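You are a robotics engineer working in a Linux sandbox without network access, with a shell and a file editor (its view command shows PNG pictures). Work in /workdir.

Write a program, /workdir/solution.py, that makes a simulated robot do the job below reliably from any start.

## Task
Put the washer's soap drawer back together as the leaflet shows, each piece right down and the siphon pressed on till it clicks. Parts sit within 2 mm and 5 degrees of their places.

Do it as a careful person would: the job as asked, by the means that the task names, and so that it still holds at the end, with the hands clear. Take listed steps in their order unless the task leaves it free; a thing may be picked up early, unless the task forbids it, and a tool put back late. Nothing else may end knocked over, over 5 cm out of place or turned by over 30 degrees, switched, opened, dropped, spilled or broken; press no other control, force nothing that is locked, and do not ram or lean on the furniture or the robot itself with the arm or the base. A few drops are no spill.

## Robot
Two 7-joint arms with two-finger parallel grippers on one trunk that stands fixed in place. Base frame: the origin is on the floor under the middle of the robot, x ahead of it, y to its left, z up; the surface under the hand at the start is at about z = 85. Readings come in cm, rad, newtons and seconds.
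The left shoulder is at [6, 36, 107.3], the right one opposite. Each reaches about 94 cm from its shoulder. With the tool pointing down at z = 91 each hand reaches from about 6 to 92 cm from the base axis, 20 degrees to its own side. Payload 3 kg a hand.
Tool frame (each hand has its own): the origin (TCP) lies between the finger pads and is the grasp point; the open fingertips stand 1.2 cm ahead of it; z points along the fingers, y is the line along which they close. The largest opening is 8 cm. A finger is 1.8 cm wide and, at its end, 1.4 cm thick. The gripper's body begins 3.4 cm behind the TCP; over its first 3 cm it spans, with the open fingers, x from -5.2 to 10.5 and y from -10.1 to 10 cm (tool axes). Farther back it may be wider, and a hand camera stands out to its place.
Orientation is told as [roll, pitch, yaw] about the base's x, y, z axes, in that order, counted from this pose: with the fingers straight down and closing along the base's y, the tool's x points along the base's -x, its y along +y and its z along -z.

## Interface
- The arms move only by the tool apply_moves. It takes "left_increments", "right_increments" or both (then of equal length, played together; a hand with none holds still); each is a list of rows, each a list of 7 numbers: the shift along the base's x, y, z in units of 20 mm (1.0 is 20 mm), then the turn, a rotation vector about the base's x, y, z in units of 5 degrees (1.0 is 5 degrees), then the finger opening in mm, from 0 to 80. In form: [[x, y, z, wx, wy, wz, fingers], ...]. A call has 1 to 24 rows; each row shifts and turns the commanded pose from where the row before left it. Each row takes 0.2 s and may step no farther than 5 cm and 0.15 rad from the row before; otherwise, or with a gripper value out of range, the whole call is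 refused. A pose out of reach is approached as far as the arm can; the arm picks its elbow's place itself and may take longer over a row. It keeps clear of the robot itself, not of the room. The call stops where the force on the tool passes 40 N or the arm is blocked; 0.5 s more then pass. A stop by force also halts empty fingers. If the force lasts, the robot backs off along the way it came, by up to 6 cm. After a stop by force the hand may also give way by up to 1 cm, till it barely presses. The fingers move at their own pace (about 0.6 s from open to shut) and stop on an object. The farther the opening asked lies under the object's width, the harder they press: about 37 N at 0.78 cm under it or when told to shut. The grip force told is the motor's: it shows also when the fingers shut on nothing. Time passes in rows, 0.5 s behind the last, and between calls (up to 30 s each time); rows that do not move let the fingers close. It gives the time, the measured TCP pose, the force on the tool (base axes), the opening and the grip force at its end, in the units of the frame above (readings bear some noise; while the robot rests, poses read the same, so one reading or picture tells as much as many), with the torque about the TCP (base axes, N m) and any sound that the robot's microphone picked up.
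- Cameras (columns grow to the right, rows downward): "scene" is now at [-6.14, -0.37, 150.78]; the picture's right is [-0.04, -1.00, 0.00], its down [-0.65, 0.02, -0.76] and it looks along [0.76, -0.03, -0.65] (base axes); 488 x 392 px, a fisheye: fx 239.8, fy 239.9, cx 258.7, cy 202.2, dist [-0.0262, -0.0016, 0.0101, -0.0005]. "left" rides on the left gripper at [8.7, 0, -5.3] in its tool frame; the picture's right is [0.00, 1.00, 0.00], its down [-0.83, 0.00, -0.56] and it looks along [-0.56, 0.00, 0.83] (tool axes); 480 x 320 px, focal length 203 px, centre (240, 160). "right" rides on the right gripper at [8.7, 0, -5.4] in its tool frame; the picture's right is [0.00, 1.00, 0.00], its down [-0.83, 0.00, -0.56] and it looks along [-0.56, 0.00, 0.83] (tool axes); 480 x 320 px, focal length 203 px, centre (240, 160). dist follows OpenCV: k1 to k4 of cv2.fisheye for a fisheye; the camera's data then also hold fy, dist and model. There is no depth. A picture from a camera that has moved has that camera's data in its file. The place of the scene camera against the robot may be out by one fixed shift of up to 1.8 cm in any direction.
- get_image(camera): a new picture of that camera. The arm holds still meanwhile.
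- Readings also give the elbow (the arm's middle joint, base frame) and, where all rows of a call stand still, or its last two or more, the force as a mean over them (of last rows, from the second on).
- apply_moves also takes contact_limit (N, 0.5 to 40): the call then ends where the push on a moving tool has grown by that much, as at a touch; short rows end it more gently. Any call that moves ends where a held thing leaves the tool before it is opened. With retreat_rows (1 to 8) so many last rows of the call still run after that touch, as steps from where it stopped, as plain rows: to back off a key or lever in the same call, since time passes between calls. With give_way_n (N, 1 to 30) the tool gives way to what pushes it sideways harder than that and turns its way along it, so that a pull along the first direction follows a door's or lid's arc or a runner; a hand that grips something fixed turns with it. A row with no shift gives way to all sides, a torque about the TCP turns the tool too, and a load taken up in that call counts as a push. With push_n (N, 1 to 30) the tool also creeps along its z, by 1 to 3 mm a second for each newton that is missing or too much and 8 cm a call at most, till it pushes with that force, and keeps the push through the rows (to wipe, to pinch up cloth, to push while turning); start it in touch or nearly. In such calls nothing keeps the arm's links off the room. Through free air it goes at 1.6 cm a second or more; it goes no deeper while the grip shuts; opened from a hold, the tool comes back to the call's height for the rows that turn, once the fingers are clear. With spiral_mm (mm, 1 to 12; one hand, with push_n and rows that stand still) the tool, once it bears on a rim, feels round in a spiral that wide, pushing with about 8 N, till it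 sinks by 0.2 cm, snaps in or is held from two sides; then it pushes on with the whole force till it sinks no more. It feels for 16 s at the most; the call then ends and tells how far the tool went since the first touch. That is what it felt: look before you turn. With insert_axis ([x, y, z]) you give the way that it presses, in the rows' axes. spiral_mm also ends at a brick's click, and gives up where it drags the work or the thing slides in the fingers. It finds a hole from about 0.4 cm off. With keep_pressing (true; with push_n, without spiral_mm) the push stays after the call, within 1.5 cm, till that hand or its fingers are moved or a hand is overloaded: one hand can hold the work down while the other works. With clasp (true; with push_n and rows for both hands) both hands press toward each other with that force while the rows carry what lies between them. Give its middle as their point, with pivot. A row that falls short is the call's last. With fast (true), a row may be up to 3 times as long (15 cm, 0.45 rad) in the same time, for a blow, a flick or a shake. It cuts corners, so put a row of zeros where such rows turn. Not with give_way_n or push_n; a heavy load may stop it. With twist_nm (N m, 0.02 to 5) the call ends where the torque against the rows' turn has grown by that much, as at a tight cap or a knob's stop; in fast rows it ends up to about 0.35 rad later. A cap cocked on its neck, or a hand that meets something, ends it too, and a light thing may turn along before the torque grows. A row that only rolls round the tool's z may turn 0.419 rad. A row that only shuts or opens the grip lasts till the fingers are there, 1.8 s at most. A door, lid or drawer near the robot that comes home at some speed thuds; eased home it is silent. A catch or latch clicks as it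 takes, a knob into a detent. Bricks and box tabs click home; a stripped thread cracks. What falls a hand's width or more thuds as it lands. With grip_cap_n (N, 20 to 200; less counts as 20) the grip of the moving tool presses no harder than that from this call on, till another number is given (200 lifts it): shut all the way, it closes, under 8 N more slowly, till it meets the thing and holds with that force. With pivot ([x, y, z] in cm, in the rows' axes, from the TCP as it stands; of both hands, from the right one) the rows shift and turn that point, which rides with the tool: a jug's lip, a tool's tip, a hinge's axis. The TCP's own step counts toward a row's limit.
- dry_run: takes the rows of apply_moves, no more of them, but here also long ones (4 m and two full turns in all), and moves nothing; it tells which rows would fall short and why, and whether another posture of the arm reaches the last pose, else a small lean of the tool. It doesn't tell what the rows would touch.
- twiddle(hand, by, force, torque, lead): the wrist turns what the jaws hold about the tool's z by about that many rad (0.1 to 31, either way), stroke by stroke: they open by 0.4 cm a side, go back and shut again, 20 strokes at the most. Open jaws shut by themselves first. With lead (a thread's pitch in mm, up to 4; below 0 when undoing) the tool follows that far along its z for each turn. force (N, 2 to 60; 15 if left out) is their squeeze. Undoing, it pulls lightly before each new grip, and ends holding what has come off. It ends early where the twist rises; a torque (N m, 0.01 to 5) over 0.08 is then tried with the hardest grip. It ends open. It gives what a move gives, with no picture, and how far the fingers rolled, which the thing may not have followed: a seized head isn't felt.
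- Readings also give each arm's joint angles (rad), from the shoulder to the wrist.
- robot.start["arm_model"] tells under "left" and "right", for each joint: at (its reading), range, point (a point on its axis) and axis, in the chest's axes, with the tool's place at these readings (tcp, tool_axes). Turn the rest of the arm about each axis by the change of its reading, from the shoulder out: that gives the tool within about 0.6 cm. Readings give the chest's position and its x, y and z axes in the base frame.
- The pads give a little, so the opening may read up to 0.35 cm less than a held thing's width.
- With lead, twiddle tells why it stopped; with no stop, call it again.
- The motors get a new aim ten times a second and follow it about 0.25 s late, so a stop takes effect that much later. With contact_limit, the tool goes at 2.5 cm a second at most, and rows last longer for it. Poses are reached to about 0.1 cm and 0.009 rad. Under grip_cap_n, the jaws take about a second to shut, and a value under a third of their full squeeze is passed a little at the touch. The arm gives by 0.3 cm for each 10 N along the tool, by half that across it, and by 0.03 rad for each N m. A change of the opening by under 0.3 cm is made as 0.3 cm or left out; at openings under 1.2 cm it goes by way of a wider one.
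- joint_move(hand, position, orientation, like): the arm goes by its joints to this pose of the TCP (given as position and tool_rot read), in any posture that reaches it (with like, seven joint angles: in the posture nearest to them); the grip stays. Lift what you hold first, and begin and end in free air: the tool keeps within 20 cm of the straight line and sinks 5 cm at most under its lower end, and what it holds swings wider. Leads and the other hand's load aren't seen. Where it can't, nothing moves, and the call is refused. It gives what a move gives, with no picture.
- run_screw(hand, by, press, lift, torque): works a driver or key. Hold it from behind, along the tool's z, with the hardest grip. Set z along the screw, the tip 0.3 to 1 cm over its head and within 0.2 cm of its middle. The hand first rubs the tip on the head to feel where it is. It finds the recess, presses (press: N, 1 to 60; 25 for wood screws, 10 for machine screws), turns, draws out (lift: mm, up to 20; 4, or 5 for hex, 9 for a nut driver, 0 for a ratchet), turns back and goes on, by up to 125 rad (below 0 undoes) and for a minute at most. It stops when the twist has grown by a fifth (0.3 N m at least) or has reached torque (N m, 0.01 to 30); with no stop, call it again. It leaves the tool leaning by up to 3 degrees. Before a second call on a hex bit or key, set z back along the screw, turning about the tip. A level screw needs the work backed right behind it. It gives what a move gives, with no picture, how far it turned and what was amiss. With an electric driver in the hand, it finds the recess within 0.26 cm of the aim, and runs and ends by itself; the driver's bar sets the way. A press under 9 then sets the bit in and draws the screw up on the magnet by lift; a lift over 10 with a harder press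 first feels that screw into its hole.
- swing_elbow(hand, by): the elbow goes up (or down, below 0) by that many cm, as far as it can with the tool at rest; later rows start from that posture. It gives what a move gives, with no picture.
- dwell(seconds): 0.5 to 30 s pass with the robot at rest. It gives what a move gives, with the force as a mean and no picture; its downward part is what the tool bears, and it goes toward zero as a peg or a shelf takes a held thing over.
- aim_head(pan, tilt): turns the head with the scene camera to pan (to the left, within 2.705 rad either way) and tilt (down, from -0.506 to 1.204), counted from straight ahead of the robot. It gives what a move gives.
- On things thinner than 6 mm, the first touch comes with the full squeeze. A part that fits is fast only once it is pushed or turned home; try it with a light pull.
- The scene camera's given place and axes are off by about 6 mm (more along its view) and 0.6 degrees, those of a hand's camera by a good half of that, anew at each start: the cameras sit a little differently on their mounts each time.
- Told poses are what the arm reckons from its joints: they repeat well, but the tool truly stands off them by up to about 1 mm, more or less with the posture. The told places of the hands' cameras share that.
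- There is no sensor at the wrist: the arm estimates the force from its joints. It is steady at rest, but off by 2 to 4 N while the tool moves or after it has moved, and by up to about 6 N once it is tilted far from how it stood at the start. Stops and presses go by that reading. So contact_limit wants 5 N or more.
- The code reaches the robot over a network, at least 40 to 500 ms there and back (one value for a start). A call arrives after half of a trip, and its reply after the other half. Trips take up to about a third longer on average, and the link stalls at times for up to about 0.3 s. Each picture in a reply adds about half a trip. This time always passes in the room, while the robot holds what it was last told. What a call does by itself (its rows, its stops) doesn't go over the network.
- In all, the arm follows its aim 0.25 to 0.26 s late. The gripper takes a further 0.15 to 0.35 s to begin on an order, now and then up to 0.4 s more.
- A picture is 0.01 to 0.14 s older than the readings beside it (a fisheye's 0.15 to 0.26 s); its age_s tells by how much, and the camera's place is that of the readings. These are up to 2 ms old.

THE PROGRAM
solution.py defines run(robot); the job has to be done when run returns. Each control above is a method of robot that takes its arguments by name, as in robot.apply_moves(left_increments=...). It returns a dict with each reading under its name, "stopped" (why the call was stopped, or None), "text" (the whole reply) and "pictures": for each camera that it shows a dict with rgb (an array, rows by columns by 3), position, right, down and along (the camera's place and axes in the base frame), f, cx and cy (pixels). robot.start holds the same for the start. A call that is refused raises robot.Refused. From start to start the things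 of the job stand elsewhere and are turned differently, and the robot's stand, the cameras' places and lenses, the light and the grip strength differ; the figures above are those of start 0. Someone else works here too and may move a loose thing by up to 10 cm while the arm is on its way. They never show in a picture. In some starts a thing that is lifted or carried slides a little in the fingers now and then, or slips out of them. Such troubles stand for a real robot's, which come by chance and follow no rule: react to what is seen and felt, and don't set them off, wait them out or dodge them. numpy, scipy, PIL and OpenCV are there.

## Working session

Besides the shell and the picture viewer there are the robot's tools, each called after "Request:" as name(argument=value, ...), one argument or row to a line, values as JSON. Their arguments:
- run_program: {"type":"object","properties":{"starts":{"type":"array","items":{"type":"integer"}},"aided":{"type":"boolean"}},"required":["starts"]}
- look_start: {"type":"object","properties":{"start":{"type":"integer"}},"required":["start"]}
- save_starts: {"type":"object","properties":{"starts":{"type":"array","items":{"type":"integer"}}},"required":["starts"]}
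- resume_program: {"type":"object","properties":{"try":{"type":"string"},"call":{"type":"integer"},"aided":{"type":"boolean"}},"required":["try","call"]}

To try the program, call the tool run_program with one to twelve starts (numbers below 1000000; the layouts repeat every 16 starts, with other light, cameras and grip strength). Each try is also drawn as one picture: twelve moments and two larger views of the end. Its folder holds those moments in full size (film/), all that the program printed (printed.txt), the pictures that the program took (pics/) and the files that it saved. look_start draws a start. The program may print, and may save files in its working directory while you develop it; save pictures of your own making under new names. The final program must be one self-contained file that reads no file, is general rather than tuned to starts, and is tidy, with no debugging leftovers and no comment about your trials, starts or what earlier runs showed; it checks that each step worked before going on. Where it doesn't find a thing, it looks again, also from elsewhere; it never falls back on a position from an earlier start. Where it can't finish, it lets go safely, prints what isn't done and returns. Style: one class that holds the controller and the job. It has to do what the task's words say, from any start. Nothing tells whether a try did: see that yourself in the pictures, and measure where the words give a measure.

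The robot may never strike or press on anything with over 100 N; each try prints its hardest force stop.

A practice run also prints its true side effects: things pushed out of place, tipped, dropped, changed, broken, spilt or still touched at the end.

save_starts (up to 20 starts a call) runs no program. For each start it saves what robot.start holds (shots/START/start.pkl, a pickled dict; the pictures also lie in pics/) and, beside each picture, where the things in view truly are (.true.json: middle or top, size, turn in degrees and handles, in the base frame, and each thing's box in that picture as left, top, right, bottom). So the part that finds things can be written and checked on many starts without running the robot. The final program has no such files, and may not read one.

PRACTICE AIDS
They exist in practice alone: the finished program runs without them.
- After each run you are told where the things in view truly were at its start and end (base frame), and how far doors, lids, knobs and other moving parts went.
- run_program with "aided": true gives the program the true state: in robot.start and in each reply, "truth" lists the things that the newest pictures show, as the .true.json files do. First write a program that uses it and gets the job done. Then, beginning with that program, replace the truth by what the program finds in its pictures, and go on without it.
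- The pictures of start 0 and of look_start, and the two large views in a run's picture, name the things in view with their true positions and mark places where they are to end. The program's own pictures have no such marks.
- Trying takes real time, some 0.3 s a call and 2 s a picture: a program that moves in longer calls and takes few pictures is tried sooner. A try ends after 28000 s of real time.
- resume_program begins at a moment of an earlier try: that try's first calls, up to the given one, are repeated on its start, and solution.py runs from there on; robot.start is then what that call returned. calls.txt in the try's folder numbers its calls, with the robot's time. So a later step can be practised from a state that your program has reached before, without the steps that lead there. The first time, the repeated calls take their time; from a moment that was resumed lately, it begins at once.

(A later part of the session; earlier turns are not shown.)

```bash
cd /workdir && cat src/d_job.py
```

```text
    # ------------------------------------------------------------------------ finding things

    def middle(self, name):
        return carry(self.places[name], MODELS[name].middle)

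    def note(self, name, pose):
        """Keeps a thing's pose. What sits in the drawer goes with it."""
        if name == "shell" and self.done:
            moved = pose @ inverse(self.places[name])
            self.places.update({piece: moved @ self.places[piece] for piece in self.done})
        if name == "siphon" and abs(pose[2, 2]) < 0.9:
            pose = pose @ turn(z=heading(-pose[2, :2]))
        self.places[name] = pose

    def find_mat(self, view):
        """Finds the kit board's mat roughly, in one picture; returns whether it is there."""
        rough = self.candidates("mat", [view], (65, 0), (42, 60), [TABLE_HEIGHT + BOARD_HEIGHT], range(-24, 25, 4), 2)
        pose, agreement = self.best_fit("mat", rough, [view], (2, 2, 0.01, 1e-4, 1e-4, 0.1))
        if agreement > GLIMPSED:
            self.places["mat"] = pose
        return agreement > GLIMPSED

    def find_board(self):
        """Draws the hands back, and finds the kit board with the scene camera and then with a hand's."""
        for hand, side in SIDES.items():
            x, y, z = self.aim[hand][:3, 3]
            self.move(hand, shift(min(x, 44), y, max(z, 110)) @ DOWN)
            self.move(hand, shift(40, 38 * side, max(z, 110)) @ DOWN)
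        for pan, tilt in ((0, 0.72), (0.3, 0.6), (-0.3, 0.6), (0, 0.95)):
            self.robot.aim_head(pan=pan, tilt=tilt)
            self.state = self.robot.dwell(seconds=0.5)
            for hand, side in reversed(SIDES.items()) if self.find_mat(self.take_view("scene")) else ():
                for view in self.look_round(hand, carry(self.places["mat"], (-1, 13 * side, 2)), 1, (32, 36), room=7):
                    self.balance_colours([view])
                    if self.find_mat(view):
                        return
        raise RuntimeError("the kit board is not in sight")

    def find_shell(self, views):
        """Finds the drawer's shell anywhere on or by the kit board."""
        mat = self.places["mat"]
        yaws = heading(mat[:3, 0]) + np.arange(-40, 41, 5)
        rough = self.candidates("shell", views, mat[:2, 3], (24, 30), [mat[2, 3]], yaws, 3) if views else []
        pose, agreement = self.best_fit("shell", rough, views, (1.5, 1.5, 0.5, 0.003, 0.003, 0.1))
        if agreement < 0.15:
            raise RuntimeError("the drawer's shell is not in sight")
        self.note("shell", pose)

    def follow_shell(self, views, guesses=()):
        """Fits the shell anew, since it slides easily, together with other things; returns their poses."""
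        flat = levelled(self.places["shell"], self.places["mat"][2, 3])
        shell, *poses = self.refine([self.guess("shell", flat, (0.3, 0.3, 0.07, 0.002, 0.002, 0.03)), *guesses],
                                    views, (7, 4, 3, 2), view_play=0.08)
        if self.agreement("shell", shell, views) < FOUND:
            self.follow_board(views[-1].camera)
            raise RuntimeError("the drawer's shell was not where it had been")
        self.note("shell", shell)
        return poses

    def follow_board(self, hand):
        """Finds the shell anew, and the kit board, which may have been dragged along with it."""
        views = self.look_round(hand, self.middle("shell"), 4, (28, 34))
        mat, before = self.places["mat"], self.places["shell"]
        self.find_shell(views)
        dragged = levelled(self.places["shell"] @ inverse(before) @ mat, mat[2, 3])
        pose, agreement = self.best_fit("mat", [mat, dragged], views, (0.5, 0.5, 0.01, 1e-4, 1e-4, 0.02))
        if agreement > FOUND and self.mismatch("mat", pose, mat) > AMISS:
            self.places["mat"] = pose

    def spot(self, name, views, middle, extent, likely=()):
        """The best pose for a piece round a point, or among likely poses, and its agreement."""
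        floors, own_middle = self.places["mat"][2, 3] - np.array([0, BOARD_HEIGHT]), MODELS[name].middle
        play = 0.7, 0.7, 0.4, 0.1, 0.1, 0.15
        rough = self.candidates(name, views, middle[:2], extent, floors, range(0, 360, 15), 2)
        rough += [half_turned(pose, own_middle) for pose in rough]
        pose, agreement = self.best_fit(name, [*likely, *rough], views, play, outline_wanted=60)
        if agreement < GLIMPSED:
            return pose, agreement
        near = [pose @ shift(*way * 0.7 * axis) for way, axis in product((1, -1), (X, Y, Z))]
        return self.best_fit(name, [pose, *near, *self.flipped(name, pose)], views, play, outline_wanted=60)

    def survey(self, distances):
        """Finds all things, and learns how the cameras sit on the hands."""
        self.places, self.site, views = {}, None, []
        self.find_board()
        for hand, side in SIDES.items():
            seen = self.look_round(hand, carry(self.places["mat"], (-1, 13 * side, 2)), 3, distances + 6, room=3.5)
            seen += self.look_round(hand, carry(self.places["mat"], (0, 0, 3)), 3, distances, room=3.5)
            if len(seen) < 3:
                raise RuntimeError(f"the {hand} hand has no place to look from")
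            self.balance_colours(seen)
            views += seen
        self.places["mat"], = self.refine([self.guess("mat", self.places["mat"], (1, 1, 0.5, 0.001, 0.001, 0.02))],
                                          views, (10, 6))
        self.find_shell(views)
        self.calibrate(views)
        if min(self.agreement(name, pose, views) for name, pose in self.places.items()) < GLIMPSED:
            raise RuntimeError("the pictures do not agree with one another")
        for name in ("front", "mat", "gate", "divider", "cover", "siphon"):
            mat = self.places["mat"]
            if name == "mat":  # once more, since the front may have passed for one of its ends
                pose, agreement = self.best_fit(name, [mat @ shift(y=y) for y in range(-8, 9)], views,
                                                (0.1, 0.5, 0.01, 1e-4, 1e-4, 0.003), reaches=(6, 3))
            elif hasattr(MODELS[name], "holder"):
                pose, agreement = self.best_fit(name, [mat @ MODELS[name].holder], views,
                                                (0.3, 0.1, 0.05, 0.02, 0.005, 0.02), reaches=(4, 3, 2))
            else:
                pose, agreement = self.spot(name, views, mat[:3, 3], (26, 44))
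            if agreement > FOUND:
                self.note(name, pose)
        self.calibrate(views)
        self.site, self.stand = self.places["mat"], self.places["shell"]

    def calibrate(self, views):
        """Fits all things and the cameras' mounts together."""
        guesses = [self.guess(name, levelled(pose, pose[2, 3]), (0.5, 0.5, 0.5, 0.001, 0.001, 0.03))
                   if name in ("mat", "shell") else self.guess(name, pose, (0.3, 0.3, 0.2, 0.05, 0.05, 0.05))
                   for name, pose in self.places.items()]
        for guess, pose in zip(guesses, self.refine(guesses, views, (7, 5, 3, 2), view_play=0.05, calibrate=True)):
            self.note(guess.name, pose)

    def search(self, name):
        """Looks for a piece where it was last, and then all over the workplace. The longer it
        takes, the poorer a likeness will do."""
        mat, thing = self.places["mat"], MODELS[name]
        areas = [carry(mat, (x, y, 1)) for x, y in ((0, -22), (0, 22), (0, 0), (-20, -15), (-20, 15), (-5, -40))]
        if name in self.last_seen:
            last = np.r_[min(self.last_seen[name][0], mat[0, 3] + 8), self.last_seen[name][1], mat[2, 3] + 1]
            areas = [last] + sorted(areas, key=lambda area: np.linalg.norm(area - last))
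        likely = [self.seat(name)] + ([mat @ thing.holder] if hasattr(thing, "holder") else [])
        best = None, 0.0
        for looks, (distances, area) in enumerate(product(((26, 32), (19, 23)), areas)):
            hand = "left" if area[1] > mat[1, 3] else "right"
            views = self.look_round(hand, area, 4, distances)
            if self.missed("shell", views):
                self.follow_board(hand)
            if len(views) > 1:
                found = self.spot(name, views, area, (20, 20), likely + self.tumbled(name, views, area))
                best = max(best, found, key=lambda entry: entry[1])
            if best[1] > max(SURE - 0.04 * looks, FOUND):
                return self.note(name, best[0])
        raise LookupError(f"the {name} is not to be found")

    def missed(self, name, views):
        """Whether the views should show a thing well, and do not."""
        pose = self.places[name]
        return (sum(len(self.outline(view, name, pose)[0]) for view in views) > 25
                and self.best_fit(name, [pose], views, (0.15, 0.15, 0.1, 0.01, 0.01, 0.02))[1] < GLIMPSED)

    # ------------------------------------------------------------------------ planning

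    def seat(self, name):
        return self.places["shell"] @ MODELS[name].seat

    def stance(self, hand, name, pose, grasp, obstacles, plays=(0.8, 0.45)):
        """What it costs to have the hand on a piece that rests at pose, and the opening to use.

        plays: the room to leave between each finger and the piece, in the order of choice."""
        best, tool = (np.inf, None), pose @ grasp.pose
        reserve = 0.3 * self.reserve if self.load(hand) else self.reserve
        if tool[2, 2] > -0.6 or self.strain(hand, tool, reserve) == np.inf:
            return best
        hover = backed_off(tool, HOVER)
        load = name and Record(name=name, grasp=grasp)
        above = [hover, self.lifted(hover, grasp.width), self.lifted(tool, grasp.width, load)]
        strain = max(self.strain(hand, other, reserve) for other in [tool] + above)
        if strain == np.inf:
            return best
        strain += 2 * ramp(SIDES[hand] * (self.places["mat"] - tool)[1, 3], 5, 25)
        overhead = joined([hand_boxes(other, max(grasp.width + 1.6, LOOKING_GAP)) for other in above]
                          + [self.forearm(hand, other) for other in (tool, above[-1])])
        room_overhead = clearance(overhead, obstacles) - 0.6
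        for price, play in enumerate(plays):
            opening = float(np.clip(grasp.width + 2 * play, NEARLY_SHUT, WIDE_OPEN))
            if clearance(hand_boxes(tool, opening), self.ground()) > (-0.3 if grasp.on_ground else 0.02):
                hands = joined(hand_boxes(backed_off(tool, back), opening) for back in (0, 1.5, 3.5))
                room = min(clearance(hands, obstacles), room_overhead)
                if room > 0.15 * reserve:
                    best = min(best, (strain + price + 2 * ramp(room, 1.0, 0.1), opening))
            if best[0] < strain + 1:
                break
        return best

    def seating(self, hand, name, grasp, without=()):
        """The cheapest way to bring a piece home with this grasp: the cost, the arrival and the opening."""
        best = np.inf, None, None
        if grasp.final:
            obstacles, seat = self.obstacles([name, *without]), self.seat(name)
            for arrival in sorted(MODELS[name].arrivals, key=lambda a: self.strain(hand, seat @ a @ grasp.pose))[:6]:
                cost, opening = self.stance(hand, name, seat @ arrival, grasp, obstacles, plays=(0.6, 0.25))
                cost += 250 * (1 - arrival[2, 2])
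                if cost < best[0]:
                    best = cost, arrival, opening
        return best

    def meeting(self, name, grasps):
        """Where the hands best hold a piece together with these grasps: the cost and its pose."""
        left, right = grasps["left"].pose, grasps["right"].pose
        across = left[:3, 2] - right[:3, 2]
        apart = clearance(*(gripping(grasp.pose, grasp.width) for grasp in grasps.values()))
        if np.linalg.norm(across) < 0.5 or apart < 0.4:
            return np.inf, None
        down = left[:3, 2] + right[:3, 2]
        down = unit(down) if np.linalg.norm(down) > 0.1 else left[:3, 0]
        own = axes(-unit(across), unit(np.cross(across, np.cross(-down, across))), (left + right)[:3, 3] / 2)
        x, y, z = self.places["mat"][:3, 3]
        spot = (max(x - 20, 50), np.clip(0, y - 10, y + 10)) if x > 63 else (54, y - 22)
        best, others = (np.inf, None), joined([self.obstacles([name]), self.ground()])
        for rise, yaw, roll in product((4, 7, 11, 17), (0, -25, 25), (0, -40, 40, -90, 90, 180)):
            pose = shift(*spot, z + rise) @ turn(z=yaw) @ turn(y=roll) @ inverse(own)
            cost = abs(yaw) / 50 + (rise - 4) / 4 + sum(self.strain(hand, pose @ grasps[hand].pose) for hand in SIDES)
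            if cost < best[0] and all(clearance(self.body(pose @ grasp.pose, WIDE_OPEN, Record(name=name, grasp=grasp)),
                                                others) > 2 for grasp in grasps.values()):
                best = cost, pose
        return best

    def endings(self, name, without=()):
        """For each hand, the grasps that bring a piece home, each with its cost, cheapest first."""
        endings = {hand: [(grasp.cost + self.seating(hand, name, grasp, without)[0], grasp)
                          for grasp in MODELS[name].grasps] for hand in SIDES}
        return {hand: sorted((entry for entry in entries if entry[0] < np.inf), key=lambda entry: entry[0])
                for hand, entries in endings.items()}

    def handing(self, hand, name, grasp, endings):
        """The cheapest way home by way of the other hand: the cost, its grasp and where they meet."""
        best = np.inf, None, None
        for ending, second in endings[OTHER[hand]]:
            ending += HANDOVER_COST + FAILURE_COST * self.failed[OTHER[hand], id(second)]
            if ending < best[0]:
                cost, pose = self.meeting(name, {hand: grasp, OTHER[hand]: second})
                if ending + cost < best[0]:
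                    best = ending + cost, second, pose
        return best

    def takings(self, name, pose, without=()):
        """The ways to take a piece up from a pose, cheapest first."""
        obstacles, ways = self.obstacles([name, *without]), []
        for hand, grasp in product(SIDES, MODELS[name].grasps):
            cost, opening = self.stance(hand, name, pose, grasp, obstacles)
            tool, hold = pose @ grasp.pose, grasp.becomes or grasp
            shut, swung = placed(tool, fingers(hold.width)), placed(tool @ inverse(hold.pose), MODELS[name].boxes)
            if (cost < np.inf and clearance(shut, obstacles) > 0
                    and (hold is grasp or clearance(swung, obstacles) > -0.2)):
                cost += grasp.cost + FAILURE_COST * (self.failed[hand, id(grasp)] + self.failed[hand] / 2)
                ways.append(Record(cost=cost, name=name, hand=hand, grasp=grasp, opening=opening))
        return sorted(ways, key=lambda way: way.cost)

    def route(self, name, pose, endings, without=()):
        """The way to take a piece up from which it is best brought home, or None."""
        best = np.inf, None
< truncated lines 252-426 >
...self.move(hand, along @ over, step=1.5)
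        self.follow_board(hand)

    def draw_back(self):
        """Drags the shell back by a wall, when it has been shoved to where a hand has no room over it."""
        self.failed["shell"] += 1
        ways = self.takings("shell", self.places["shell"])
        if not ways or self.failed["shell"] > 3:
            raise LookupError("there is no room for a hand over the drawer")
        hand, grip, opening = ways[0].hand, ways[0].grasp.pose, ways[0].opening
        self.failed[hand, id(ways[0].grasp)] += 1
        self.park(OTHER[hand])
        self.set_fingers(hand, opening)
        self.go(hand, backed_off(self.places["shell"] @ grip, HOVER))
        if not self.feel(hand, self.places["shell"] @ grip):
            self.set_fingers(hand, 0.0)
            self.feel(hand, shift(x=-0.6 * self.failed["shell"], z=0.1) @ self.stand @ grip, step=0.3, limit=12)
            self.set_fingers(hand, opening)
        self.move(hand, backed_off(self.aim[hand], HOVER), step=1.0)
        self.follow_board(hand)

    def let_go(self, opening):
        """Opens the fingers round the piece and draws the hand off upward."""
        hand, self.held = self.held.hand, None
        self.set_fingers(hand, opening)
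        self.move(hand, backed_off(self.aim[hand], 3.5), step=1.0)

    def lay_aside(self, endings=None):
        """Lays the held piece on the table; given its endings, so that it can be taken home from there."""
        name, hand, grasp = self.held.name, self.held.hand, self.held.grasp
        self.park(OTHER[hand])
        places = self.resting_places(hand, name, grasp)
        for place, opening in chain((entry for entry in places if endings and self.route(name, entry[0], endings)),
                                    places):
            if self.travel(hand, shift(z=2.0) @ place @ grasp.pose):
                self.feel(hand, shift(z=-1.0) @ place @ grasp.pose, step=0.25, limit=6)
                self.let_go(opening)
                self.lose(name)
                self.reserve = 1.0
                return
        raise RuntimeError(f"there is no place to lay the {name} down")

    def measure_hold(self, views, with_shell):
        """Finds how the piece sits between the fingers, and where the shell is, in the same views."""
        name, grasp, tool = self.held.name, self.held.grasp, self.tool(self.held.hand)
        frame, rock, swing = tool, *[0.008 if grasp.width < 2 else 0.04] * 2
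        if name == "front":  # its rounded rim lets it rock, but only about its length
            frame, rock, swing = axes(tool[:3, 1], unit(np.cross(self.places[name][:3, 0], tool[:3, 1])),
                                      tool[:3, 3]), 0.1, 0.003
        firm, loose = (0.15, 0.08, 0.15, rock, 0.006, swing), (0.5, 0.08, 0.5, rock, 0.12, swing)
        pose, agreement = self.best_fit(name, [tool @ inverse(grasp.pose)], views, firm, frame)
        slides = product((0, -0.6, 0.6), (0, 0.9), (0, -12, 12, -30, 30)) if agreement < SURE else [(0, 0, 0)]
        slid, better = self.best_fit(name, [tool @ shift(x, 0, z) @ turn(y=lean) @ inverse(grasp.pose)
                                            for x, z, lean in slides], views, loose, frame)
        pose, agreement, play = (slid, better, loose) if better > agreement + 0.06 else (pose, agreement, firm)
        if agreement < FOUND:
            raise RuntimeError(f"the {name} is not to be made out between the fingers")
        self.places[name] = pose
        if with_shell:
            pose, = self.follow_shell(views, [self.guess(name, pose, play, frame)])
        self.places[name] = pose
        grasp.pose = inverse(pose) @ tool

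    def watch(self, name, hand):
        """A picture of a piece at this hand, taken by the other hand from the side."""
        closing = self.tool(hand)[:3, 1]
        points = carry(self.places[name], MODELS[name].points[::5])
        self.set_fingers(OTHER[hand], WIDE_OPEN)
        view = self.look(OTHER[hand], points, (19, 23, 28, 34),
                         lambda direction, distance: 20 * (0.4 + abs(direction @ closing)) / distance, room=2.5)
        return view or self.take_view(OTHER[hand])

    def hand_over(self, second, meeting):
        """Passes the held piece to the other hand, which takes it with the second grasp."""
        name, giver = self.held.name, self.held.hand
        taker = OTHER[giver]
        opening = min(second.width + 1.8, WIDE_OPEN)
        self.failed[taker, id(second)] += 1
        self.park(taker)
        self.go(giver, meeting @ self.held.grasp.pose)
        self.set_fingers(taker, max(opening, LOOKING_GAP))
        self.go(taker, self.places[name] @ second.pose @ shift(z=-HOVER))
        self.measure_hold([self.take_view(taker), self.take_view(giver)], with_shell=False)
        goal = self.places[name] @ second.pose
        if clearance(gripping(goal, second.width), gripping(self.tool(giver), self.held.grasp.width)) < 0.2:
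            self.failed[taker, id(second)] -= 1
            raise RuntimeError(f"the {name} has slid, and the hands would meet")
        self.set_fingers(taker, opening)
        self.move(taker, goal @ shift(z=1 - HOVER))
        blocked = self.feel(taker, goal, step=0.5)
        given, self.held = self.held, None  # the shutting fingers may pluck the piece from the giver
        taken = None if blocked else self.shut_on(taker, name, second)
        leaver, width = (giver, given.grasp.width) if taken else (taker, second.width)
        self.held = taken or given
        self.set_fingers(leaver, min(width + 1.6, WIDE_OPEN))
        self.move(leaver, self.aim[leaver] @ shift(z=-HOVER), step=1.5)
        if not taken:
            raise RuntimeError(f"the {taker} hand missed the {name}")
        self.failed[taker, id(second)] -= 1
        self.park(giver)

    def press(self, hand):
        """Presses the held piece down, a little harder each time, till it clicks or bears the full push."""
        for _ in range(12):
            self.clicked |= self.state[f"{hand}_force"][2] > FULL_PUSH
            if not self.clicked:
                self.feel(hand, shift(z=-0.2) @ self.aim[hand], step=0.1, limit=15)
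        return self.clicked

    def lower(self, hand, home, slack):
        """Lowers the hand to its pose at the seat. Where the piece catches, it taps round about that
        place till the piece goes in. Returns whether it is down."""
        for nudge in NUDGES:
            goal = shift(*self.places["shell"][:3, :2] @ nudge) @ home
            self.move(hand, shift(z=(self.aim[hand] - home)[2, 3]) @ goal, step=1.0)
            met = (self.feel(hand, shift(z=0.9) @ goal, step=0.3)
                   or self.feel(hand, shift(z=-0.6) @ goal, step=0.15, limit=10))
            if (self.tool(hand) - home)[2, 3] < slack:
                return True
            if not met:  # the arm itself is at a stop
                break
            self.move(hand, shift(z=0.6) @ self.aim[hand], step=1.0)
        return False

    def insert(self, arrival, opening):
        """Lines the held piece up over its seat by both cameras, and brings it home."""
        name, hand, thing = self.held.name, self.held.hand, MODELS[self.held.name]

        def over_seat(height):
            return self.seat(name) @ shift(z=height) @ arrival @ self.held.grasp.pose

        self.park(OTHER[hand])
        self.go(hand, over_seat(thing.entry + thing.leeway))
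        for look in range(4):
            side = self.take_view(OTHER[hand]) if look else self.watch(name, hand)
            self.measure_hold([self.take_view(hand), side], with_shell=True)
            change = inverse(self.tool(hand)) @ over_seat(thing.entry + (0.8 if look else 2.0))
            self.move(hand, over_seat(thing.entry + 0.8), step=1.0)
            if np.linalg.norm(change[:3, 3]) < 0.3 and np.linalg.norm(rotation_vector(change)) < 0.04:
                break
        if name == "siphon":
            home = self.lower(hand, over_seat(0), slack=0.7) and self.press(hand) or self.clicked
        else:
            home = self.lower(hand, over_seat(0), slack=0.35)
        if not home:
            self.move(hand, over_seat(thing.entry + thing.leeway), step=1.0)
            raise RuntimeError(f"the {name} has not gone home")
        if name == "cover":  # it is drawn toward its fin and its lower edge, so that the far edges fall in
            draw = self.places["shell"][:3, :2] @ (0.2 * unit(arrival[:2, 2]) + (0, 0.15)) + 0.05 * Z
            self.move(hand, shift(*draw) @ self.aim[hand], step=0.1)
        self.places[name] = self.seat(name)
        self.let_go(opening)

    # ------------------------------------------------------------------------ the job

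    def inspect(self, name):
        """Looks the drawer over, to see that this piece and the earlier ones sit in their places."""
        hand = min(SIDES, key=lambda hand: np.linalg.norm(self.tool(hand)[:3, 3] - self.middle("shell")))
        views = (self.look_round(hand, self.middle("shell"), 3, (22, 26))
                 or self.look_round(OTHER[hand], self.middle("shell"), 3, (22, 26, 32)))
        if not views:
            raise RuntimeError("there is no place to look at the drawer from")
        self.follow_shell(views)
        self.done.append(name)
        self.places.update({piece: self.seat(piece) for piece in self.done})
        for piece in [piece for piece in self.done if piece != "siphon"]:  # that one has told by its click
            seat = self.seat(piece)
            agreement = self.best_fit(piece, [seat], views, (0.1, 0.1, 0.1, 0.01, 0.01, 0.01), reaches=(4, 3, 2))[1]
            perches = [seat @ shift(z=0.3) @ turn(x, y) for x, y in ((0, 0), (4, 0), (-4, 0), (0, 7), (0, -7))]
            if piece == name and agreement < SURE + 0.1:
                perches += self.flipped(piece, seat)
            pose, better = self.best_fit(piece, perches, views, (0.3, 0.3, 0.3, 0.08, 0.08, 0.05), reaches=(6, 4, 3, 2))
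            if better > max(agreement + 0.12, FOUND) and self.mismatch(piece, pose, seat) > AMISS:
                self.places[piece] = pose
            elif self.missed(piece, views):
                self.lose(piece)
            else:
                continue
            self.done.remove(piece)
            raise RuntimeError(f"the {piece} does not sit in its place")
        self.reserve = 1.0
        self.failed.clear()

    def carry_on(self, name):
        """Does the next step with the piece in the hand."""
        hand, grasp = self.held.hand, self.held.grasp
        if self.held.name != name or self.held.mishaps >= MISHAPS_PER_HOLD:
            return self.lay_aside()
        cost, arrival, opening = self.seating(hand, name, grasp)
        if cost < np.inf:
            return self.insert(arrival, opening)
        endings = self.endings(name)
        cost, second, meeting = self.handing(hand, name, grasp, endings)
        return self.hand_over(second, meeting) if cost < np.inf else self.lay_aside(endings)

    def advance(self, name):
        """Does the next step on a piece's way home."""
        for hand in SIDES:
            limit = WOUND_SHOULDER[bool(self.load(hand)) and not self.held.mishaps]
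            if abs(self.state[f"{hand}_joint angles"][0]) > limit and self.failed[hand, "untwist"] < 2:
                return self.untwist(hand)
        if self.held:
            return self.carry_on(name)
        for piece in ORDER:
            if piece not in self.places:
                return self.search(piece)
        if self.clicked if name == "siphon" else self.mismatch(name, self.places[name], self.seat(name)) < AMISS:
            return self.inspect(name)
        if self.misses.count(name) >= MISSES_PER_PLACE and (way := self.sliding(name)):
            return self.slide(way)
        endings = self.endings(name)
        way = self.route(name, self.places[name], endings)
        return self.pick(way) if way else self.make_room(name, endings)

    def make_room(self, name, endings):
        """Takes up or slides a piece that is in the way, or the piece itself, or at last one near it."""
        loose = [piece for piece in reversed(ORDER) if piece not in (name, *self.done)]
        if not any(self.endings(name, without=loose).values()):
            return self.draw_back()
        blocking = [piece for piece in loose
                    if self.route(name, self.places[name], self.endings(name, [piece]), without=[piece])]
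        itself, cramped = ([name], name) if any(endings.values()) else ([], "shell")
        near = [piece for piece in loose if np.linalg.norm(self.middle(piece) - self.middle(cramped)) < 16]
        for to_take, to_slide in ((blocking + itself, itself + blocking), (near, near)):
            for piece in to_take:
                if ways := self.takings(piece, self.places[piece]):
                    return self.pick(ways[0])
            for piece in to_slide:
                if way := self.sliding(piece):
                    return self.slide(way)
        self.reserve /= 3
        self.lose(name)
        raise (RuntimeError if self.reserve > 0.1 else LookupError)(f"there is no way to take the {name}")

    def attempt(self, step, *arguments):
        """Does a step; returns whether it went well, and tells the trouble if not."""
        try:
            step(*arguments)
            return True
        except (RuntimeError, self.robot.Refused) as trouble:
            print(f"Setback: {trouble}.")
            if self.held:
                self.held.mishaps += 1
            return False

    def assemble(self):
        steps = dict.fromkeys(ORDER, 0)
        while name := next((piece for piece in ORDER if piece not in self.done), None):
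            steps[name] += 1
            if steps[name] > STEPS_PER_PIECE:
                raise LookupError(f"no way was found to fit the {name}")
            self.attempt(self.advance, name)

    def set_down(self):
        """Lowers the held piece till something bears it, and lets go."""
        hand = self.held.hand
        self.feel(hand, shift(z=TABLE_HEIGHT - self.aim[hand][2, 3]) @ self.aim[hand], limit=6)
        self.let_go(min(self.held.grasp.width + 1.2, WIDE_OPEN))

    def run(self):
        """Does the job, and in any case ends with empty hands, clear of the work."""
        try:
            if not any(self.attempt(self.survey, np.array([23, 28]) + farther) for farther in (0, 4, -3)):
                raise LookupError("the drawer is not to be found")
            self.assemble()
        except LookupError as trouble:
            print(f"Giving up: {trouble}.")
        for release in (self.lay_aside, self.set_down):
            if self.held:
                self.attempt(release)
        for hand in SIDES if self.places else ():
            self.attempt(self.park, hand)
        missing = [name for name in ORDER if name not in self.done]
        print(f"Not done: {', '.join(missing)}." if missing else "The drawer is back together.")


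def run(robot):
    DrawerJob(robot).run()
```

```bash
cd /workdir && sed -n 248,430p src/d_job.py
```

```text
    def route(self, name, pose, endings, without=()):
        """The way to take a piece up from which it is best brought home, or None."""
        best = np.inf, None
        for way in self.takings(name, pose, without):
            if way.cost < best[0]:
                hold = way.grasp.becomes or way.grasp
                onward = min([cost - hold.cost for cost, grasp in endings[way.hand] if grasp is hold], default=np.inf)
                if min(onward, best[0] - way.cost) > HANDOVER_COST + 2:
                    onward = min(onward, self.handing(way.hand, name, hold, endings)[0])
                if way.cost + onward < best[0]:
                    best = way.cost + onward, way
        return best[1]

    @staticmethod
    def touch(points, slide, pressed, yaw, lean, roll, opening, aside, place):
        """A pose that sets a fingertip to a piece's points to slide it: behind it, at a place between its
        foot and its top, or else pressed on it, at a place along it. bite: how well it catches."""
        ahead, across, middle = unit(slide), unit(np.cross(Z, slide)), points.mean(0)
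        foot, top = points[:, 2].min(), points[:, 2].max()
        tool = turn(z=yaw) @ turn(x=roll) @ turn(y=lean) @ DOWN
        tip = carry(tool @ shift(y=opening / 2), FINGERTIP)
        spot = middle + 0.3 * aside * np.ptp(points @ across) * across
        lane = points[np.argsort(abs((points - spot) @ across))[:len(points) // 4]]
        rear, length = ((lane - spot) @ ahead).min(), np.ptp(lane @ ahead)
        if pressed:
            level, bite = top, 0.2
            spot = spot + (rear + (0.25 + 0.5 * place) * length) * ahead
        else:
            level = foot + (0.05 if place < 0.25 else 1.6 * place)
            bite = lane[:, 2].max() - level - tip[(tip @ ahead).argmax(), 2] + tip[:, 2].min()
            spot = spot + (rear - np.ptp(tip @ ahead) / 2 - 0.5) * ahead
        return Record(pose=shift(*(spot - tip.mean(0))[:2], level - tip[:, 2].min()) @ tool, width=float(opening),
                      on_ground=level < foot + 0.1, pressed=pressed, rise=top - level + 0.5, bite=bite,
                      cost=4 * pressed + abs(aside) + ramp(bite, 0.8, 0.15) + abs(lean) / 45)

    def pushing(self, name, slide, cost):
        """The best touch to slide a piece by so much, with its hand, or None. The hand comes down
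        where the slide ends, and reaches back over the piece."""
        pose, obstacles, ground = self.places[name], self.obstacles([name]), self.ground()
        own = placed(pose, MODELS[name].boxes)
        points = carry(shift(z=-np.clip(clearance(own, ground), -0.4, 0.4)) @ pose, MODELS[name].points)
        rolls = name == "siphon" and np.linalg.norm(np.cross(slide, pose[:3, 2])) < 3.1

        def way(numbers, pressed):
            touch = self.touch(points, slide, pressed, *numbers)
            start = hand_boxes(touch.pose, touch.width)
            swept = joined(placed(shift(*share * slide + rise * Z), start)
                           for share, rise in product((0, 0.33, 0.67, 1), (0, touch.rise)))
            room = clearance(swept, obstacles)
            lacks = [0.3 - room, -clearance(swept, ground), 0.17 - touch.bite,
                     0 if pressed else 0.3 - clearance(start, own)]
            if max(lacks) > 0:
                return Record(cost=UNFIT + 10 + np.maximum(lacks, 0).sum())
            strain, hand = min((self.stance(hand, None, shift(*slide), touch, obstacles, plays=(0,))[0]
                                + self.strain(hand, shift(z=touch.rise) @ touch.pose), hand) for hand in SIDES)
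            return Record(cost=min(cost + strain + touch.cost + 2 * ramp(room, 1.5, 0.3), UNFIT + 20),
                          name=name, hand=hand, touch=touch, slide=slide)

        bounds = (-200, 200), (-45, 45), (-15, 0), (NEARLY_SHUT, WIDE_OPEN), (-1, 1), (0, 1)
        for pressed in (False, True) if rolls or np.ptp(points[:, 2]) < 0.6 else (False,):
            found = differential_evolution(lambda numbers: way(numbers, pressed).cost, bounds, seed=0, tol=0,
                                           strategy="randtobest1bin", popsize=12, maxiter=25, polish=False)
            if found.fun < UNFIT:
                return way(found.x, pressed)
        return None

    def sliding(self, name):
        """A way to slide a piece to where it can be taken, or else has more room; or None. It may
        brush along things, which turn it into line."""
        pose, boxes, obstacles, slides = self.places[name], MODELS[name].boxes, self.obstacles([name]), []
        barriers = joined([obstacles, placed(shift(z=-0.5), self.ground())])
        start = clearance(placed(pose, boxes), obstacles)
        for angle, length in product(range(0, 360, 30), (3, 5.5)):
            slide, across = carry(turn(z=angle), [length * X, Y])
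            for yaw, aside in product((0, -12, 12, -24, 24), (0, -0.5, 0.5)):
                lined_up = shift(*aside * across) @ turn_about(self.middle(name), z=yaw) @ pose
                on_the_way = [placed(shift(*step) @ lined_up, boxes) for step in (*spread(0 * slide, slide)[0], slide)]
                if clearance(joined(on_the_way), barriers) > min(start - 0.1, 0.1):
                    gain = min(clearance(on_the_way[-1], obstacles), 8) - start - 0.2 * slide[0]
                    gain += 8 * bool(self.takings(name, shift(*slide) @ lined_up))
                    cost = abs(yaw) / 12 + abs(aside) + FAILURE_COST * self.failed[(name, *slide)] - gain
                    slides += [(slide, cost)] * int(gain > 0)
                    break
        ways = (self.pushing(name, *entry) for entry in sorted(slides, key=lambda entry: entry[1]))
        return min(islice(filter(None, ways), 3), key=lambda way: way.cost, default=None)

    def resting_places(self, hand, name, grasp):
        """Where the held piece can be laid on the free table, each with the opening to let it go."""
        thing, mat, pose = MODELS[name], self.places["mat"], DOWN @ inverse(grasp.pose)
        rest = max((rest for rest, _ in thing.rests), key=lambda rest: rest[2, :3] @ pose[2, :3])
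        settled = twist([0, 0, 0, *Rotation.align_vectors([Z], [pose[:3, :3] @ rest[2, :3]])[0].as_rotvec()]) @ pose
        obstacles, places = self.obstacles([name]), []
        for lying, y, yaw in product((settled, pose), (22, 8, -8), sorted(range(-180, 180, 30), key=abs)):
            foot = [*carry(lying, thing.middle)[:2], carry(lying, thing.corners)[:, 2].min()]
            place = mat @ shift(-20, y * SIDES[hand], -BOARD_HEIGHT) @ turn(z=yaw) @ shift(*np.negative(foot)) @ lying
            if clearance(placed(place, thing.boxes), obstacles) > 4 and (lying is settled or not places):
                cost, opening = self.stance(hand, name, shift(z=0.3) @ place, grasp, obstacles)
                if cost < np.inf:
                    places.append((place, opening))
        return places

    # ------------------------------------------------------------------------ handling

    def shut_on(self, hand, name, grasp):
        """Shuts the fingers; returns the hold if their gap shows that they have the piece as intended.

        The jaws centre the piece, but leave it as it lay between them."""
        off = inverse(self.places[name] @ grasp.pose) @ self.tool(hand)
        room_to_swing, grasp = shift(z=0.4 * bool(grasp.becomes)), grasp.becomes or grasp
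        made = grasp.pose @ twist((off[0, 3], 0, off[2, 3], 0, rotation_vector(off)[1], 0))
        self.set_fingers(hand, 0.0)
        self.play(hand, [room_to_swing @ self.aim[hand]] * 3)
        if not -min(0.45, 0.6 * grasp.width) < self.gap(hand) - grasp.width < min(0.3, 0.4 * grasp.width):
            return None
        return Record(name=name, hand=hand, grasp=Record(**{**vars(grasp), "pose": made}), mishaps=0)

    def check_scene(self, name, view):
        """Finds a piece exactly, from over it, and makes sure that nothing near it has been moved."""
        pose, agreement = self.best_fit(name, [self.places[name]], [view], (0.2, 0.2, 0.04, 0.01, 0.01, 0.03),
                                        reaches=(6, 4, 3, 2))
        moved = [other for other in ORDER if other not in (name, *self.done) and self.doubted.count(other) < 2
                 and np.linalg.norm(self.middle(other) - self.middle(name)) < 22 and self.missed(other, [view])]
        self.doubted += moved
        if agreement < FOUND:
            moved.append(name)
        for piece in moved:
            self.lose(piece)
        if moved:
            raise RuntimeError(f"not where it was: {', '.join(moved)}")
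        self.places[name] = pose

    def pick(self, way):
        """Takes a piece up, after a last look from over it."""
        name, hand, grasp = way.name, way.hand, way.grasp
        self.failed.update([hand, (hand, id(grasp))])
        self.park(OTHER[hand])
        self.set_fingers(hand, max(way.opening, LOOKING_GAP))
        self.go(hand, backed_off(self.places[name] @ grasp.pose, HOVER))
        self.check_scene(name, self.take_view(hand))
        goal = self.places[name] @ grasp.pose
        self.set_fingers(hand, way.opening)
        self.move(hand, backed_off(goal, HOVER - 1))
        if not self.feel(hand, backed_off(goal, 1.5), step=0.5):
            self.feel(hand, backed_off(goal, -0.3 * grasp.on_ground), step=0.3)
        if np.linalg.norm((self.tool(hand) - goal)[:3, 3]) < 0.5:
            if grasp.on_ground:  # fingertips that bear on the table would jam
                self.move(hand, shift(z=0.03) @ self.tool(hand))
            self.held = self.shut_on(hand, name, grasp)
        if not self.held:
            self.set_fingers(hand, way.opening)
            self.move(hand, backed_off(self.aim[hand], HOVER))
            self.lose(name)
            self.misses.append(name)
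            raise RuntimeError(f"the fingers missed the {name}")
        self.failed.subtract([hand, (hand, id(grasp))])
        self.misses.clear()
        self.move(hand, shift(z=2.0) @ self.aim[hand], step=1.0)

    def slide(self, way):
        """Pushes or drags a piece a short way over the table. Where it ends has to be seen anew."""
        name, hand, touch, along = way.name, way.hand, way.touch, shift(*way.slide)
        over = shift(z=touch.rise) @ touch.pose
        self.failed[(name, *way.slide)] += 1
        self.misses.clear()
        self.park(OTHER[hand])
        self.set_fingers(hand, touch.width)
        self.go(hand, along @ shift(z=HOVER) @ touch.pose)
        if not any(self.feel(hand, pose, step=0.5) for pose in (along @ over, over)):
            met = self.feel(hand, shift(z=-0.3 * (touch.on_ground or touch.pressed)) @ touch.pose, step=0.25, limit=6)
            if touch.on_ground:
                self.move(hand, shift(z=0.05) @ self.tool(hand) if met else touch.pose)
            if (self.tool(hand) - touch.pose)[2, 3] < 0.4:
                guard = {"push_n": 7} if touch.pressed else {"contact_limit": 7}
                self.play(hand, self.between(hand, self.aim[hand], along @ self.aim[hand], 0.4), **guard)
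        self.places[name], self.reserve = along @ self.places[name], 1.0
        self.lose(name)
        self.move(hand, shift(*-0.2 * unit(way.slide)[:2], touch.rise) @ self.aim[hand], step=1.0)
        self.move(hand, along @ over, step=1.5)
        self.follow_board(hand)

    def draw_back(self):
        """Drags the shell back by a wall, when it has been shoved to where a hand has no room over it."""
```

```bash
cd /workdir && cat src/dev.py && cat dv.sh ev.sh && cat rp.py && ls runs | tail -20
```

```text
# ======== DEV ONLY ========
import pickle, time, traceback
NAMES = {"liquid gate": "gate", "drawer divider": "divider", "softener siphon": "siphon", "softener cover": "cover",
         "drawer front": "front", "soap drawer shell": "shell", "drawer kit board": "mat"}
CENTRE = {"gate": (0, 0, 3.3), "divider": (0, 0, 3.3), "siphon": (0, 0, 3.4), "cover": (0, 0, 1.25),
          "front": (0, -0.35, 3.5), "shell": (0, 0, 2.5), "mat": (0, 0, 0.15)}
RESUME = None
STAND = None
np.set_printoptions(precision=2, suppress=True, linewidth=200)


class Recorder:
    def __init__(self, robot):
        self.r, self.start, self.Refused = robot, robot.start, robot.Refused
        self.log, self.truth, self.n, self.snaps = [("start", {}, robot.start)], {}, 0, {}

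    def __getattr__(self, name):
        def call(**k):
            o = getattr(self.r, name)(**k)
            self.n += 1
            self.log.append((name, k, o))
            for t in o.get("truth") or []:
                if t["name"] in NAMES:
                    self.truth[NAMES[t["name"]]] = dict(t, n=self.n)
            if name == "dry_run" and "short" in o["text"]:
                print("   dry:", o["text"][:160].replace("\n", " "))
            if name == "apply_moves":
                extra = [l for l in o["text"].split("\n") if l.split(":")[0].split("_")[0] not in
                         ("time", "left", "right", "chest position", "chest axes", "head pan, tilt") and "allow a turn" not in l and l.strip()]
                h = "left" if "left_increments" in k else "right"
                if extra or "contact_limit" in k:
                    print(f"   #{self.n} {h} {o[h + '_position']} F{o[h + '_force']} gap {o[h + '_finger_gap']}", " | ".join(extra)[:170])
            return o
        return call


class Dev(DrawerJob):
    def versus(self, name, pose=None):
        pose = self.places.get(name) if pose is None else pose
        if pose is None:
            return f"{name}: unknown"
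        c, t = carry(pose, CENTRE[name]), self.robot.truth.get(name)
        s = f"{name} {c} yaw {heading(-pose[:3, 1]):.1f} tilt {np.degrees(np.arccos(np.clip(pose[2, 2], -1, 1))):.1f}"
        if t:
            s += f" | err {c - t['centre']} yaw {t['yaw']} tilt {t['tilt']} age {self.robot.n - t['n']}"
        return s

    def take_view(self, camera):
        view = super().take_view(camera)
        view.n = self.robot.n
        state = {k: v for k, v in vars(self).items() if k not in ("robot", "state", "survey")}
        self.robot.snaps[view.n] = pickle.dumps((camera, state, dict(self.state, pictures=None), dict(self.robot.truth)))
        return view

    def best_fit(self, name, poses, views, *a, **k):
        pose, agreement = super().best_fit(name, poses, views, *a, **k)
        print(f"   #{self.robot.n} fit {len(poses)}x{len(views)} {agreement:.2f}", self.versus(name, pose) if pose is not None else name)
        return pose, agreement

    def calibrate(self, views):
        super().calibrate(views)
        print("  mounts", {h: np.r_[e[:3], np.degrees(e[3:])] for h, e in self.mount_error.items()}, self.gain)
        for name in self.places:
            print("    ", self.versus(name), f"{self.agreement(name, self.places[name], views):.2f}")

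    def measure_hold(self, views, with_shell):
        before = self.held.grasp.pose
        super().measure_hold(views, with_shell)
        d = inverse(self.held.grasp.pose) @ before
        print("   hold change", d[:3, 3], np.degrees(rotation_vector(d)), "|", self.versus(self.held.name))
        if with_shell:
            print("        ", self.versus("shell"), f"{self.agreement('shell', self.places['shell'], views):.2f}")

    def pick(self, way):
        print(f"#{self.robot.n} t={self.state['time']:.0f} PICK {way.name} {way.hand} cost {way.cost:.1f} open {way.opening:.1f} w {way.grasp.width}",
              self.posture(way.hand, self.places[way.name] @ way.grasp.pose), "in piece", way.grasp.pose[:3, 3], way.grasp.pose[:3, 2])
        super().pick(way)

    def hand_over(self, second, meeting):
        print(f"#{self.robot.n} t={self.state['time']:.0f} HANDOVER", self.posture(self.held.hand, meeting @ self.held.grasp.pose),
              self.posture(OTHER[self.held.hand], meeting @ second.pose))
        super().hand_over(second, meeting)

    def insert(self, seat, opening):
        if STAGE and self.held.name == "front" and not hasattr(self, "staged"):
            self.staged, hand = True, self.held.hand
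            print(f"#{self.robot.n} t={self.state['time']:.0f} CHAOS drop front at staged")
            self.park(OTHER[hand])
            self.go(hand, self.places["mat"] @ shift(0, 11.2, 2.0) @ turn(x=-30) @ self.held.grasp.pose)
            self.set_fingers(hand, 4.0)
            self.move(hand, shift(z=5) @ self.aim[hand])
            self.set_fingers(hand, 0.0)
            self.play(hand, [self.aim[hand]] * 3)
        print(f"#{self.robot.n} t={self.state['time']:.0f} INSERT {self.held.name} {self.held.hand}", self.posture(self.held.hand, self.seat(self.held.name) @ seat @ self.held.grasp.pose), opening, f'tilt {np.degrees(np.arccos(min(seat[2,2],1))):.0f}')
        super().insert(seat, opening)

    def lower(self, hand, home, slack):
        n = self.robot.n
        r = super().lower(hand, home, slack)
        print(f"#{self.robot.n} LOWERED {r} calls {self.robot.n - n} off", (self.tool(hand) - home)[:3, 3])
        return r

    def lay_aside(self, *a, **k):
        print(f"#{self.robot.n} t={self.state['time']:.0f} ASIDE {self.held.name}")
        super().lay_aside(*a, **k)

    def slide(self, way):
        print(f"#{self.robot.n} t={self.state['time']:.0f} SLIDE {way.name} {way.hand} {way.slide} pressed {way.touch.pressed} open {way.touch.width}",
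              self.posture(way.hand, way.touch.pose))
        super().slide(way)

    def draw_back(self):
        print(f"#{self.robot.n} t={self.state['time']:.0f} DRAWBACK", self.versus("shell"))
        super().draw_back()
        print("   now", self.versus("shell"), "stand", self.stand[:3, 3])

    def untwist(self, hand):
        print(f"#{self.robot.n} t={self.state['time']:.0f} UNTWIST {hand}", np.degrees(self.state[f"{hand}_joint angles"]))
        super().untwist(hand)
        print("   now", np.degrees(self.state[f"{hand}_joint angles"]), self.state["text"][-200:].replace("\n", " "))

    def move(self, hand, goal, step=3.0):
        poses = self.between(hand, self.aim[hand], goal, step, eased=True)
        length = np.linalg.norm((goal - self.aim[hand])[:3, 3])
        if not hasattr(self, "dice"):
            self.dice, self.drops = np.random.default_rng(int(abs(self.robot.start["head pan, tilt"][0]) * 1e4)), []
        if (self.load(hand) and self.drops.count(self.held.name) < 1 and len(self.drops) < 3
                and self.dice.random() < CHAOS * length / 40):
            self.drops.append(self.held.name)
            self.play(hand, poses[:self.dice.integers(1, len(poses) + 1)])
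            print(f"#{self.robot.n} t={self.state['time']:.0f} CHAOS drop {self.held.name} at", carry(inverse(self.places["mat"]), self.middle(self.held.name)))
            self.set_fingers(hand, min(self.held.grasp.width + 1.2, 8))
            self.play(hand, [self.aim[hand]] * 3)
            self.set_fingers(hand, 0.0)
            self.play(hand, [self.aim[hand]] * 3)
        super().move(hand, goal, step)

    def search(self, name):
        print(f"#{self.robot.n} t={self.state['time']:.0f} SEARCH {name}")
        super().search(name)


def run(robot):
    import builtins
    rec = Recorder(robot)
    t0 = time.process_time()
    out, told = open("dev.txt", "w"), []

    def both(*a, **k):
        builtins.print(*a, file=out, flush=True)
        line = " ".join(map(str, a))
        if not line.startswith(("#", " ")) and line not in told:
            told.append(line)
            builtins.print(f"[{rec.n}]", line[:110] if "Traceback" not in line else line)
    globals()["print"] = both
    try:
        if RESUME:
            import base64
            rec.start, (cam, state, readings, rec.truth), rec.n = pickle.loads(base64.b64decode(RESUME))
            rec.log += rec.log[:1] * rec.n
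            job = Dev(rec)
            vars(job).update(state, state=readings, failed=Counter(), survey=lambda *a: None, site=state.get("site", state["places"]["mat"]),
                             stand=state.get("stand", STAND))
            job.run()
        else:
            Dev(rec).run()
    except Exception:
        print(traceback.format_exc())
    print("cpu", round(time.process_time() - t0), "calls", rec.n, "pictures", sum(l[0] == "get_image" for l in rec.log))
    if True:
        pickle.dump(rec.snaps, open("snaps.pkl", "wb"))
        slim = [(n, k, dict(o, pictures={c: dict(p, rgb=None) for c, p in (o.get("pictures") or {}).items()})) for n, k, o in rec.log]
        pickle.dump(slim, open("log.pkl", "wb"))
#!/bin/bash
# dv.sh RUN START [from] [to]  : compact dev log
f=$(printf "/workdir/runs/%03d_start%d/dev.txt" $1 $2)
awk -v a=${3:-0} -v b=${4:-99999} '{ if (match($0,/#[0-9]+/)) n=substr($0,RSTART+1,RLENGTH-1)+0; if (n>=a && n<=b) print }' $f | sed -E -e 's/stopped in row ([0-9]*) \([a-z]* hand\): the force on the tool changed.*/TOUCH r\1/' -e 's/ age 0//' -e 's/ +/ /g; s/\[ /[/g; s/ \]/]/g' -e '/ fit |hold change|^ shell/s/\[[-0-9. ]*\] yaw/yaw/' -e 's/yaw /y/g; s/tilt /t/g; s/\| err/e/; s/hold change/hold/' | uniq | cut -c1-150
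#!/bin/bash
# ev.sh RUN [starts...] : events only
r=$(printf "%03d" $1); shift
for d in ${@:-$(ls -d /workdir/runs/${r}_start* | sed 's/.*start//' | sort -n)}; do
  echo "== $d: $(grep -h 'PICK\|HANDOVER\|INSERT\|ASIDE\|SEARCH\|SLIDE\|UNTWIST\|CHAOS\|Setback\|Giving\|Not done\|together\|Error' /workdir/runs/${r}_start$d/dev.txt | sed -E -e 's/^#([0-9]+) t=[0-9]+ (PICK|INSERT|SLIDE) (...)[a-z]* (.).*/\1\2-\3-\4/' -e 's/^#([0-9]+) t=[0-9]+ CHAOS drop (...)[a-z]* at/\1DROP-\2/' -e 's/^#([0-9]+) t=[0-9]+ ([A-Z]+).*/\1\2/' -e 's/Setback: (the )?(.*)\./(\2)/' -e 's/PICK-/P/; s/INSERT-/I/; s/HANDOVER/HO/; s/The drawer is back together./DONE/; s/has slipped out of the fingers/slip/' | tr '\n' ' ' | sed 's/  */ /g' | cut -c1-${W:-700})"
done
"""offline access to a run: job,views = at(run, [call numbers]); job state is that of the LAST view"""
import pickle,cv2,numpy as np,glob,importlib
import clean as S
from clean import *
np.set_printoptions(precision=2,suppress=True,linewidth=200)
NAMES = {"liquid gate": "gate", "drawer divider": "divider", "softener siphon": "siphon", "softener cover": "cover","drawer front": "front", "soap drawer shell": "shell", "drawer kit board": "mat"}
CENTRE = {"gate": (0, 0, 3.3), "divider": (0, 0, 3.3), "siphon": (0, 0, 3.4), "cover": (0, 0, 1.25),"front": (0, -0.35, 3.5), "shell": (0, 0, 2.5), "mat": (0, 0, 0.15)}
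_c={}
def rdir(run): return '/workdir/runs/%03d_start%d'%run
def data(run):
    d=rdir(run)
    if d not in _c: _c[d]=(pickle.load(open(d+'/log.pkl','rb')),pickle.load(open(d+'/snaps.pkl','rb')))
    return _c[d]
def pics(run): return [(n,pickle.loads(b)[0]) for n,b in data(run)[1].items()]
def picfile(run,n):
    fs=sorted(glob.glob(rdir(run)+'/pics/*.png'),key=lambda f:int(f.split('/')[-1].split('_')[0]))
    fs=[f for f in fs if not f.split('/')[-1].startswith('000')]
    ks=list(data(run)[1]); return fs[len(fs)-len(ks)+ks.index(n)]
class R:
    Refused=ValueError
    def get_image(s,camera): return {'pictures':{camera:s.p}}
def at(run,ns,state_from=None):
    log,snaps=data(run); views=[]
    j=DrawerJob.__new__(DrawerJob); j.robot=R()
    last=pickle.loads(snaps[state_from or ns[-1]])
    for n in ns:
        cam,state,rd,truth=pickle.loads(snaps[n])
        j.site=None; vars(j).update(last[1]); j.state=rd; j.failed=Counter(j.failed)
        j.robot.p=dict(log[n][2]['pictures'][cam],rgb=cv2.imread(picfile(run,n))[...,::-1])
        v=j.take_view(cam); v.n=n; v.truth=truth; views.append(v)
    j.truth=truth
    return j,views
def overlay(j,v,poses=None,sc=3,crop=None,reach=3,flip=True):
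    im=cv2.resize(np.ascontiguousarray(v.picture['rgb'][...,::-1]),None,fx=sc,fy=sc,interpolation=cv2.INTER_CUBIC)
    allq=[]
    for name,pose in (poses if poses is not None else j.places).items():
        pts=j.outline(v,name,pose)[0]
        if not len(pts): continue
        q=j.project(v,pts)[0]; allq.append(q)
        t=j.trace(v,name,pose,reach)
        for p in t.pixels: cv2.circle(im,tuple(np.int32((p+.5)*sc*16-8)),24,(0,255,0),-1,cv2.LINE_AA,4)
        for p in q: cv2.circle(im,tuple(np.int32((p+.5)*sc*16-8)),20,(0,0,255),-1,cv2.LINE_AA,4)
    if crop and allq:
        q=np.vstack(allq); a=np.maximum((q.min(0)-crop)*sc,0).astype(int); b=((q.max(0)+crop)*sc).astype(int); im=im[a[1]:b[1],a[0]:b[0]]
    if flip and v.camera!='scene': im=np.ascontiguousarray(im[::-1,::-1])
    cv2.putText(im,f'{v.n}{v.camera[0]}',(4,14),0,.5,(0,255,255),1)
    return im
def sheet(ims,cols=2,out='/workdir/v/a.png',maxw=1500):
    H=max(i.shape[0] for i in ims);W=max(i.shape[1] for i in ims)
    ims=[cv2.copyMakeBorder(i,0,H-i.shape[0],0,W-i.shape[1],0) for i in ims]
    while len(ims)%cols: ims.append(np.zeros_like(ims[0]))
    im=np.vstack([np.hstack(ims[i:i+cols]) for i in range(0,len(ims),cols)])
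    if im.shape[1]>maxw: im=cv2.resize(im,None,fx=maxw/im.shape[1],fy=maxw/im.shape[1],interpolation=cv2.INTER_AREA)
    cv2.imwrite(out,im)
def err(j,name,pose,truth=None):
    t=(truth or j.truth).get(name); c=carry(pose,CENTRE[name])
    return f"{name} {c} yaw {heading(-pose[:3,1]):.1f} tilt {np.degrees(np.arccos(np.clip(pose[2,2],-1,1))):.1f}"+(f" err {c-t['centre']} ({t['yaw']},{t['tilt']})" if t else '')
029_start4103
029_start4120
029_start4137
029_start4154
030_start202
030_start207
030_start4018
030_start4035
030_start4069
030_start4086
030_start4137
030_start901232
031_start321
031_start323
031_start324
031_start326
031_start327
031_start329
031_start332
031_start333
```

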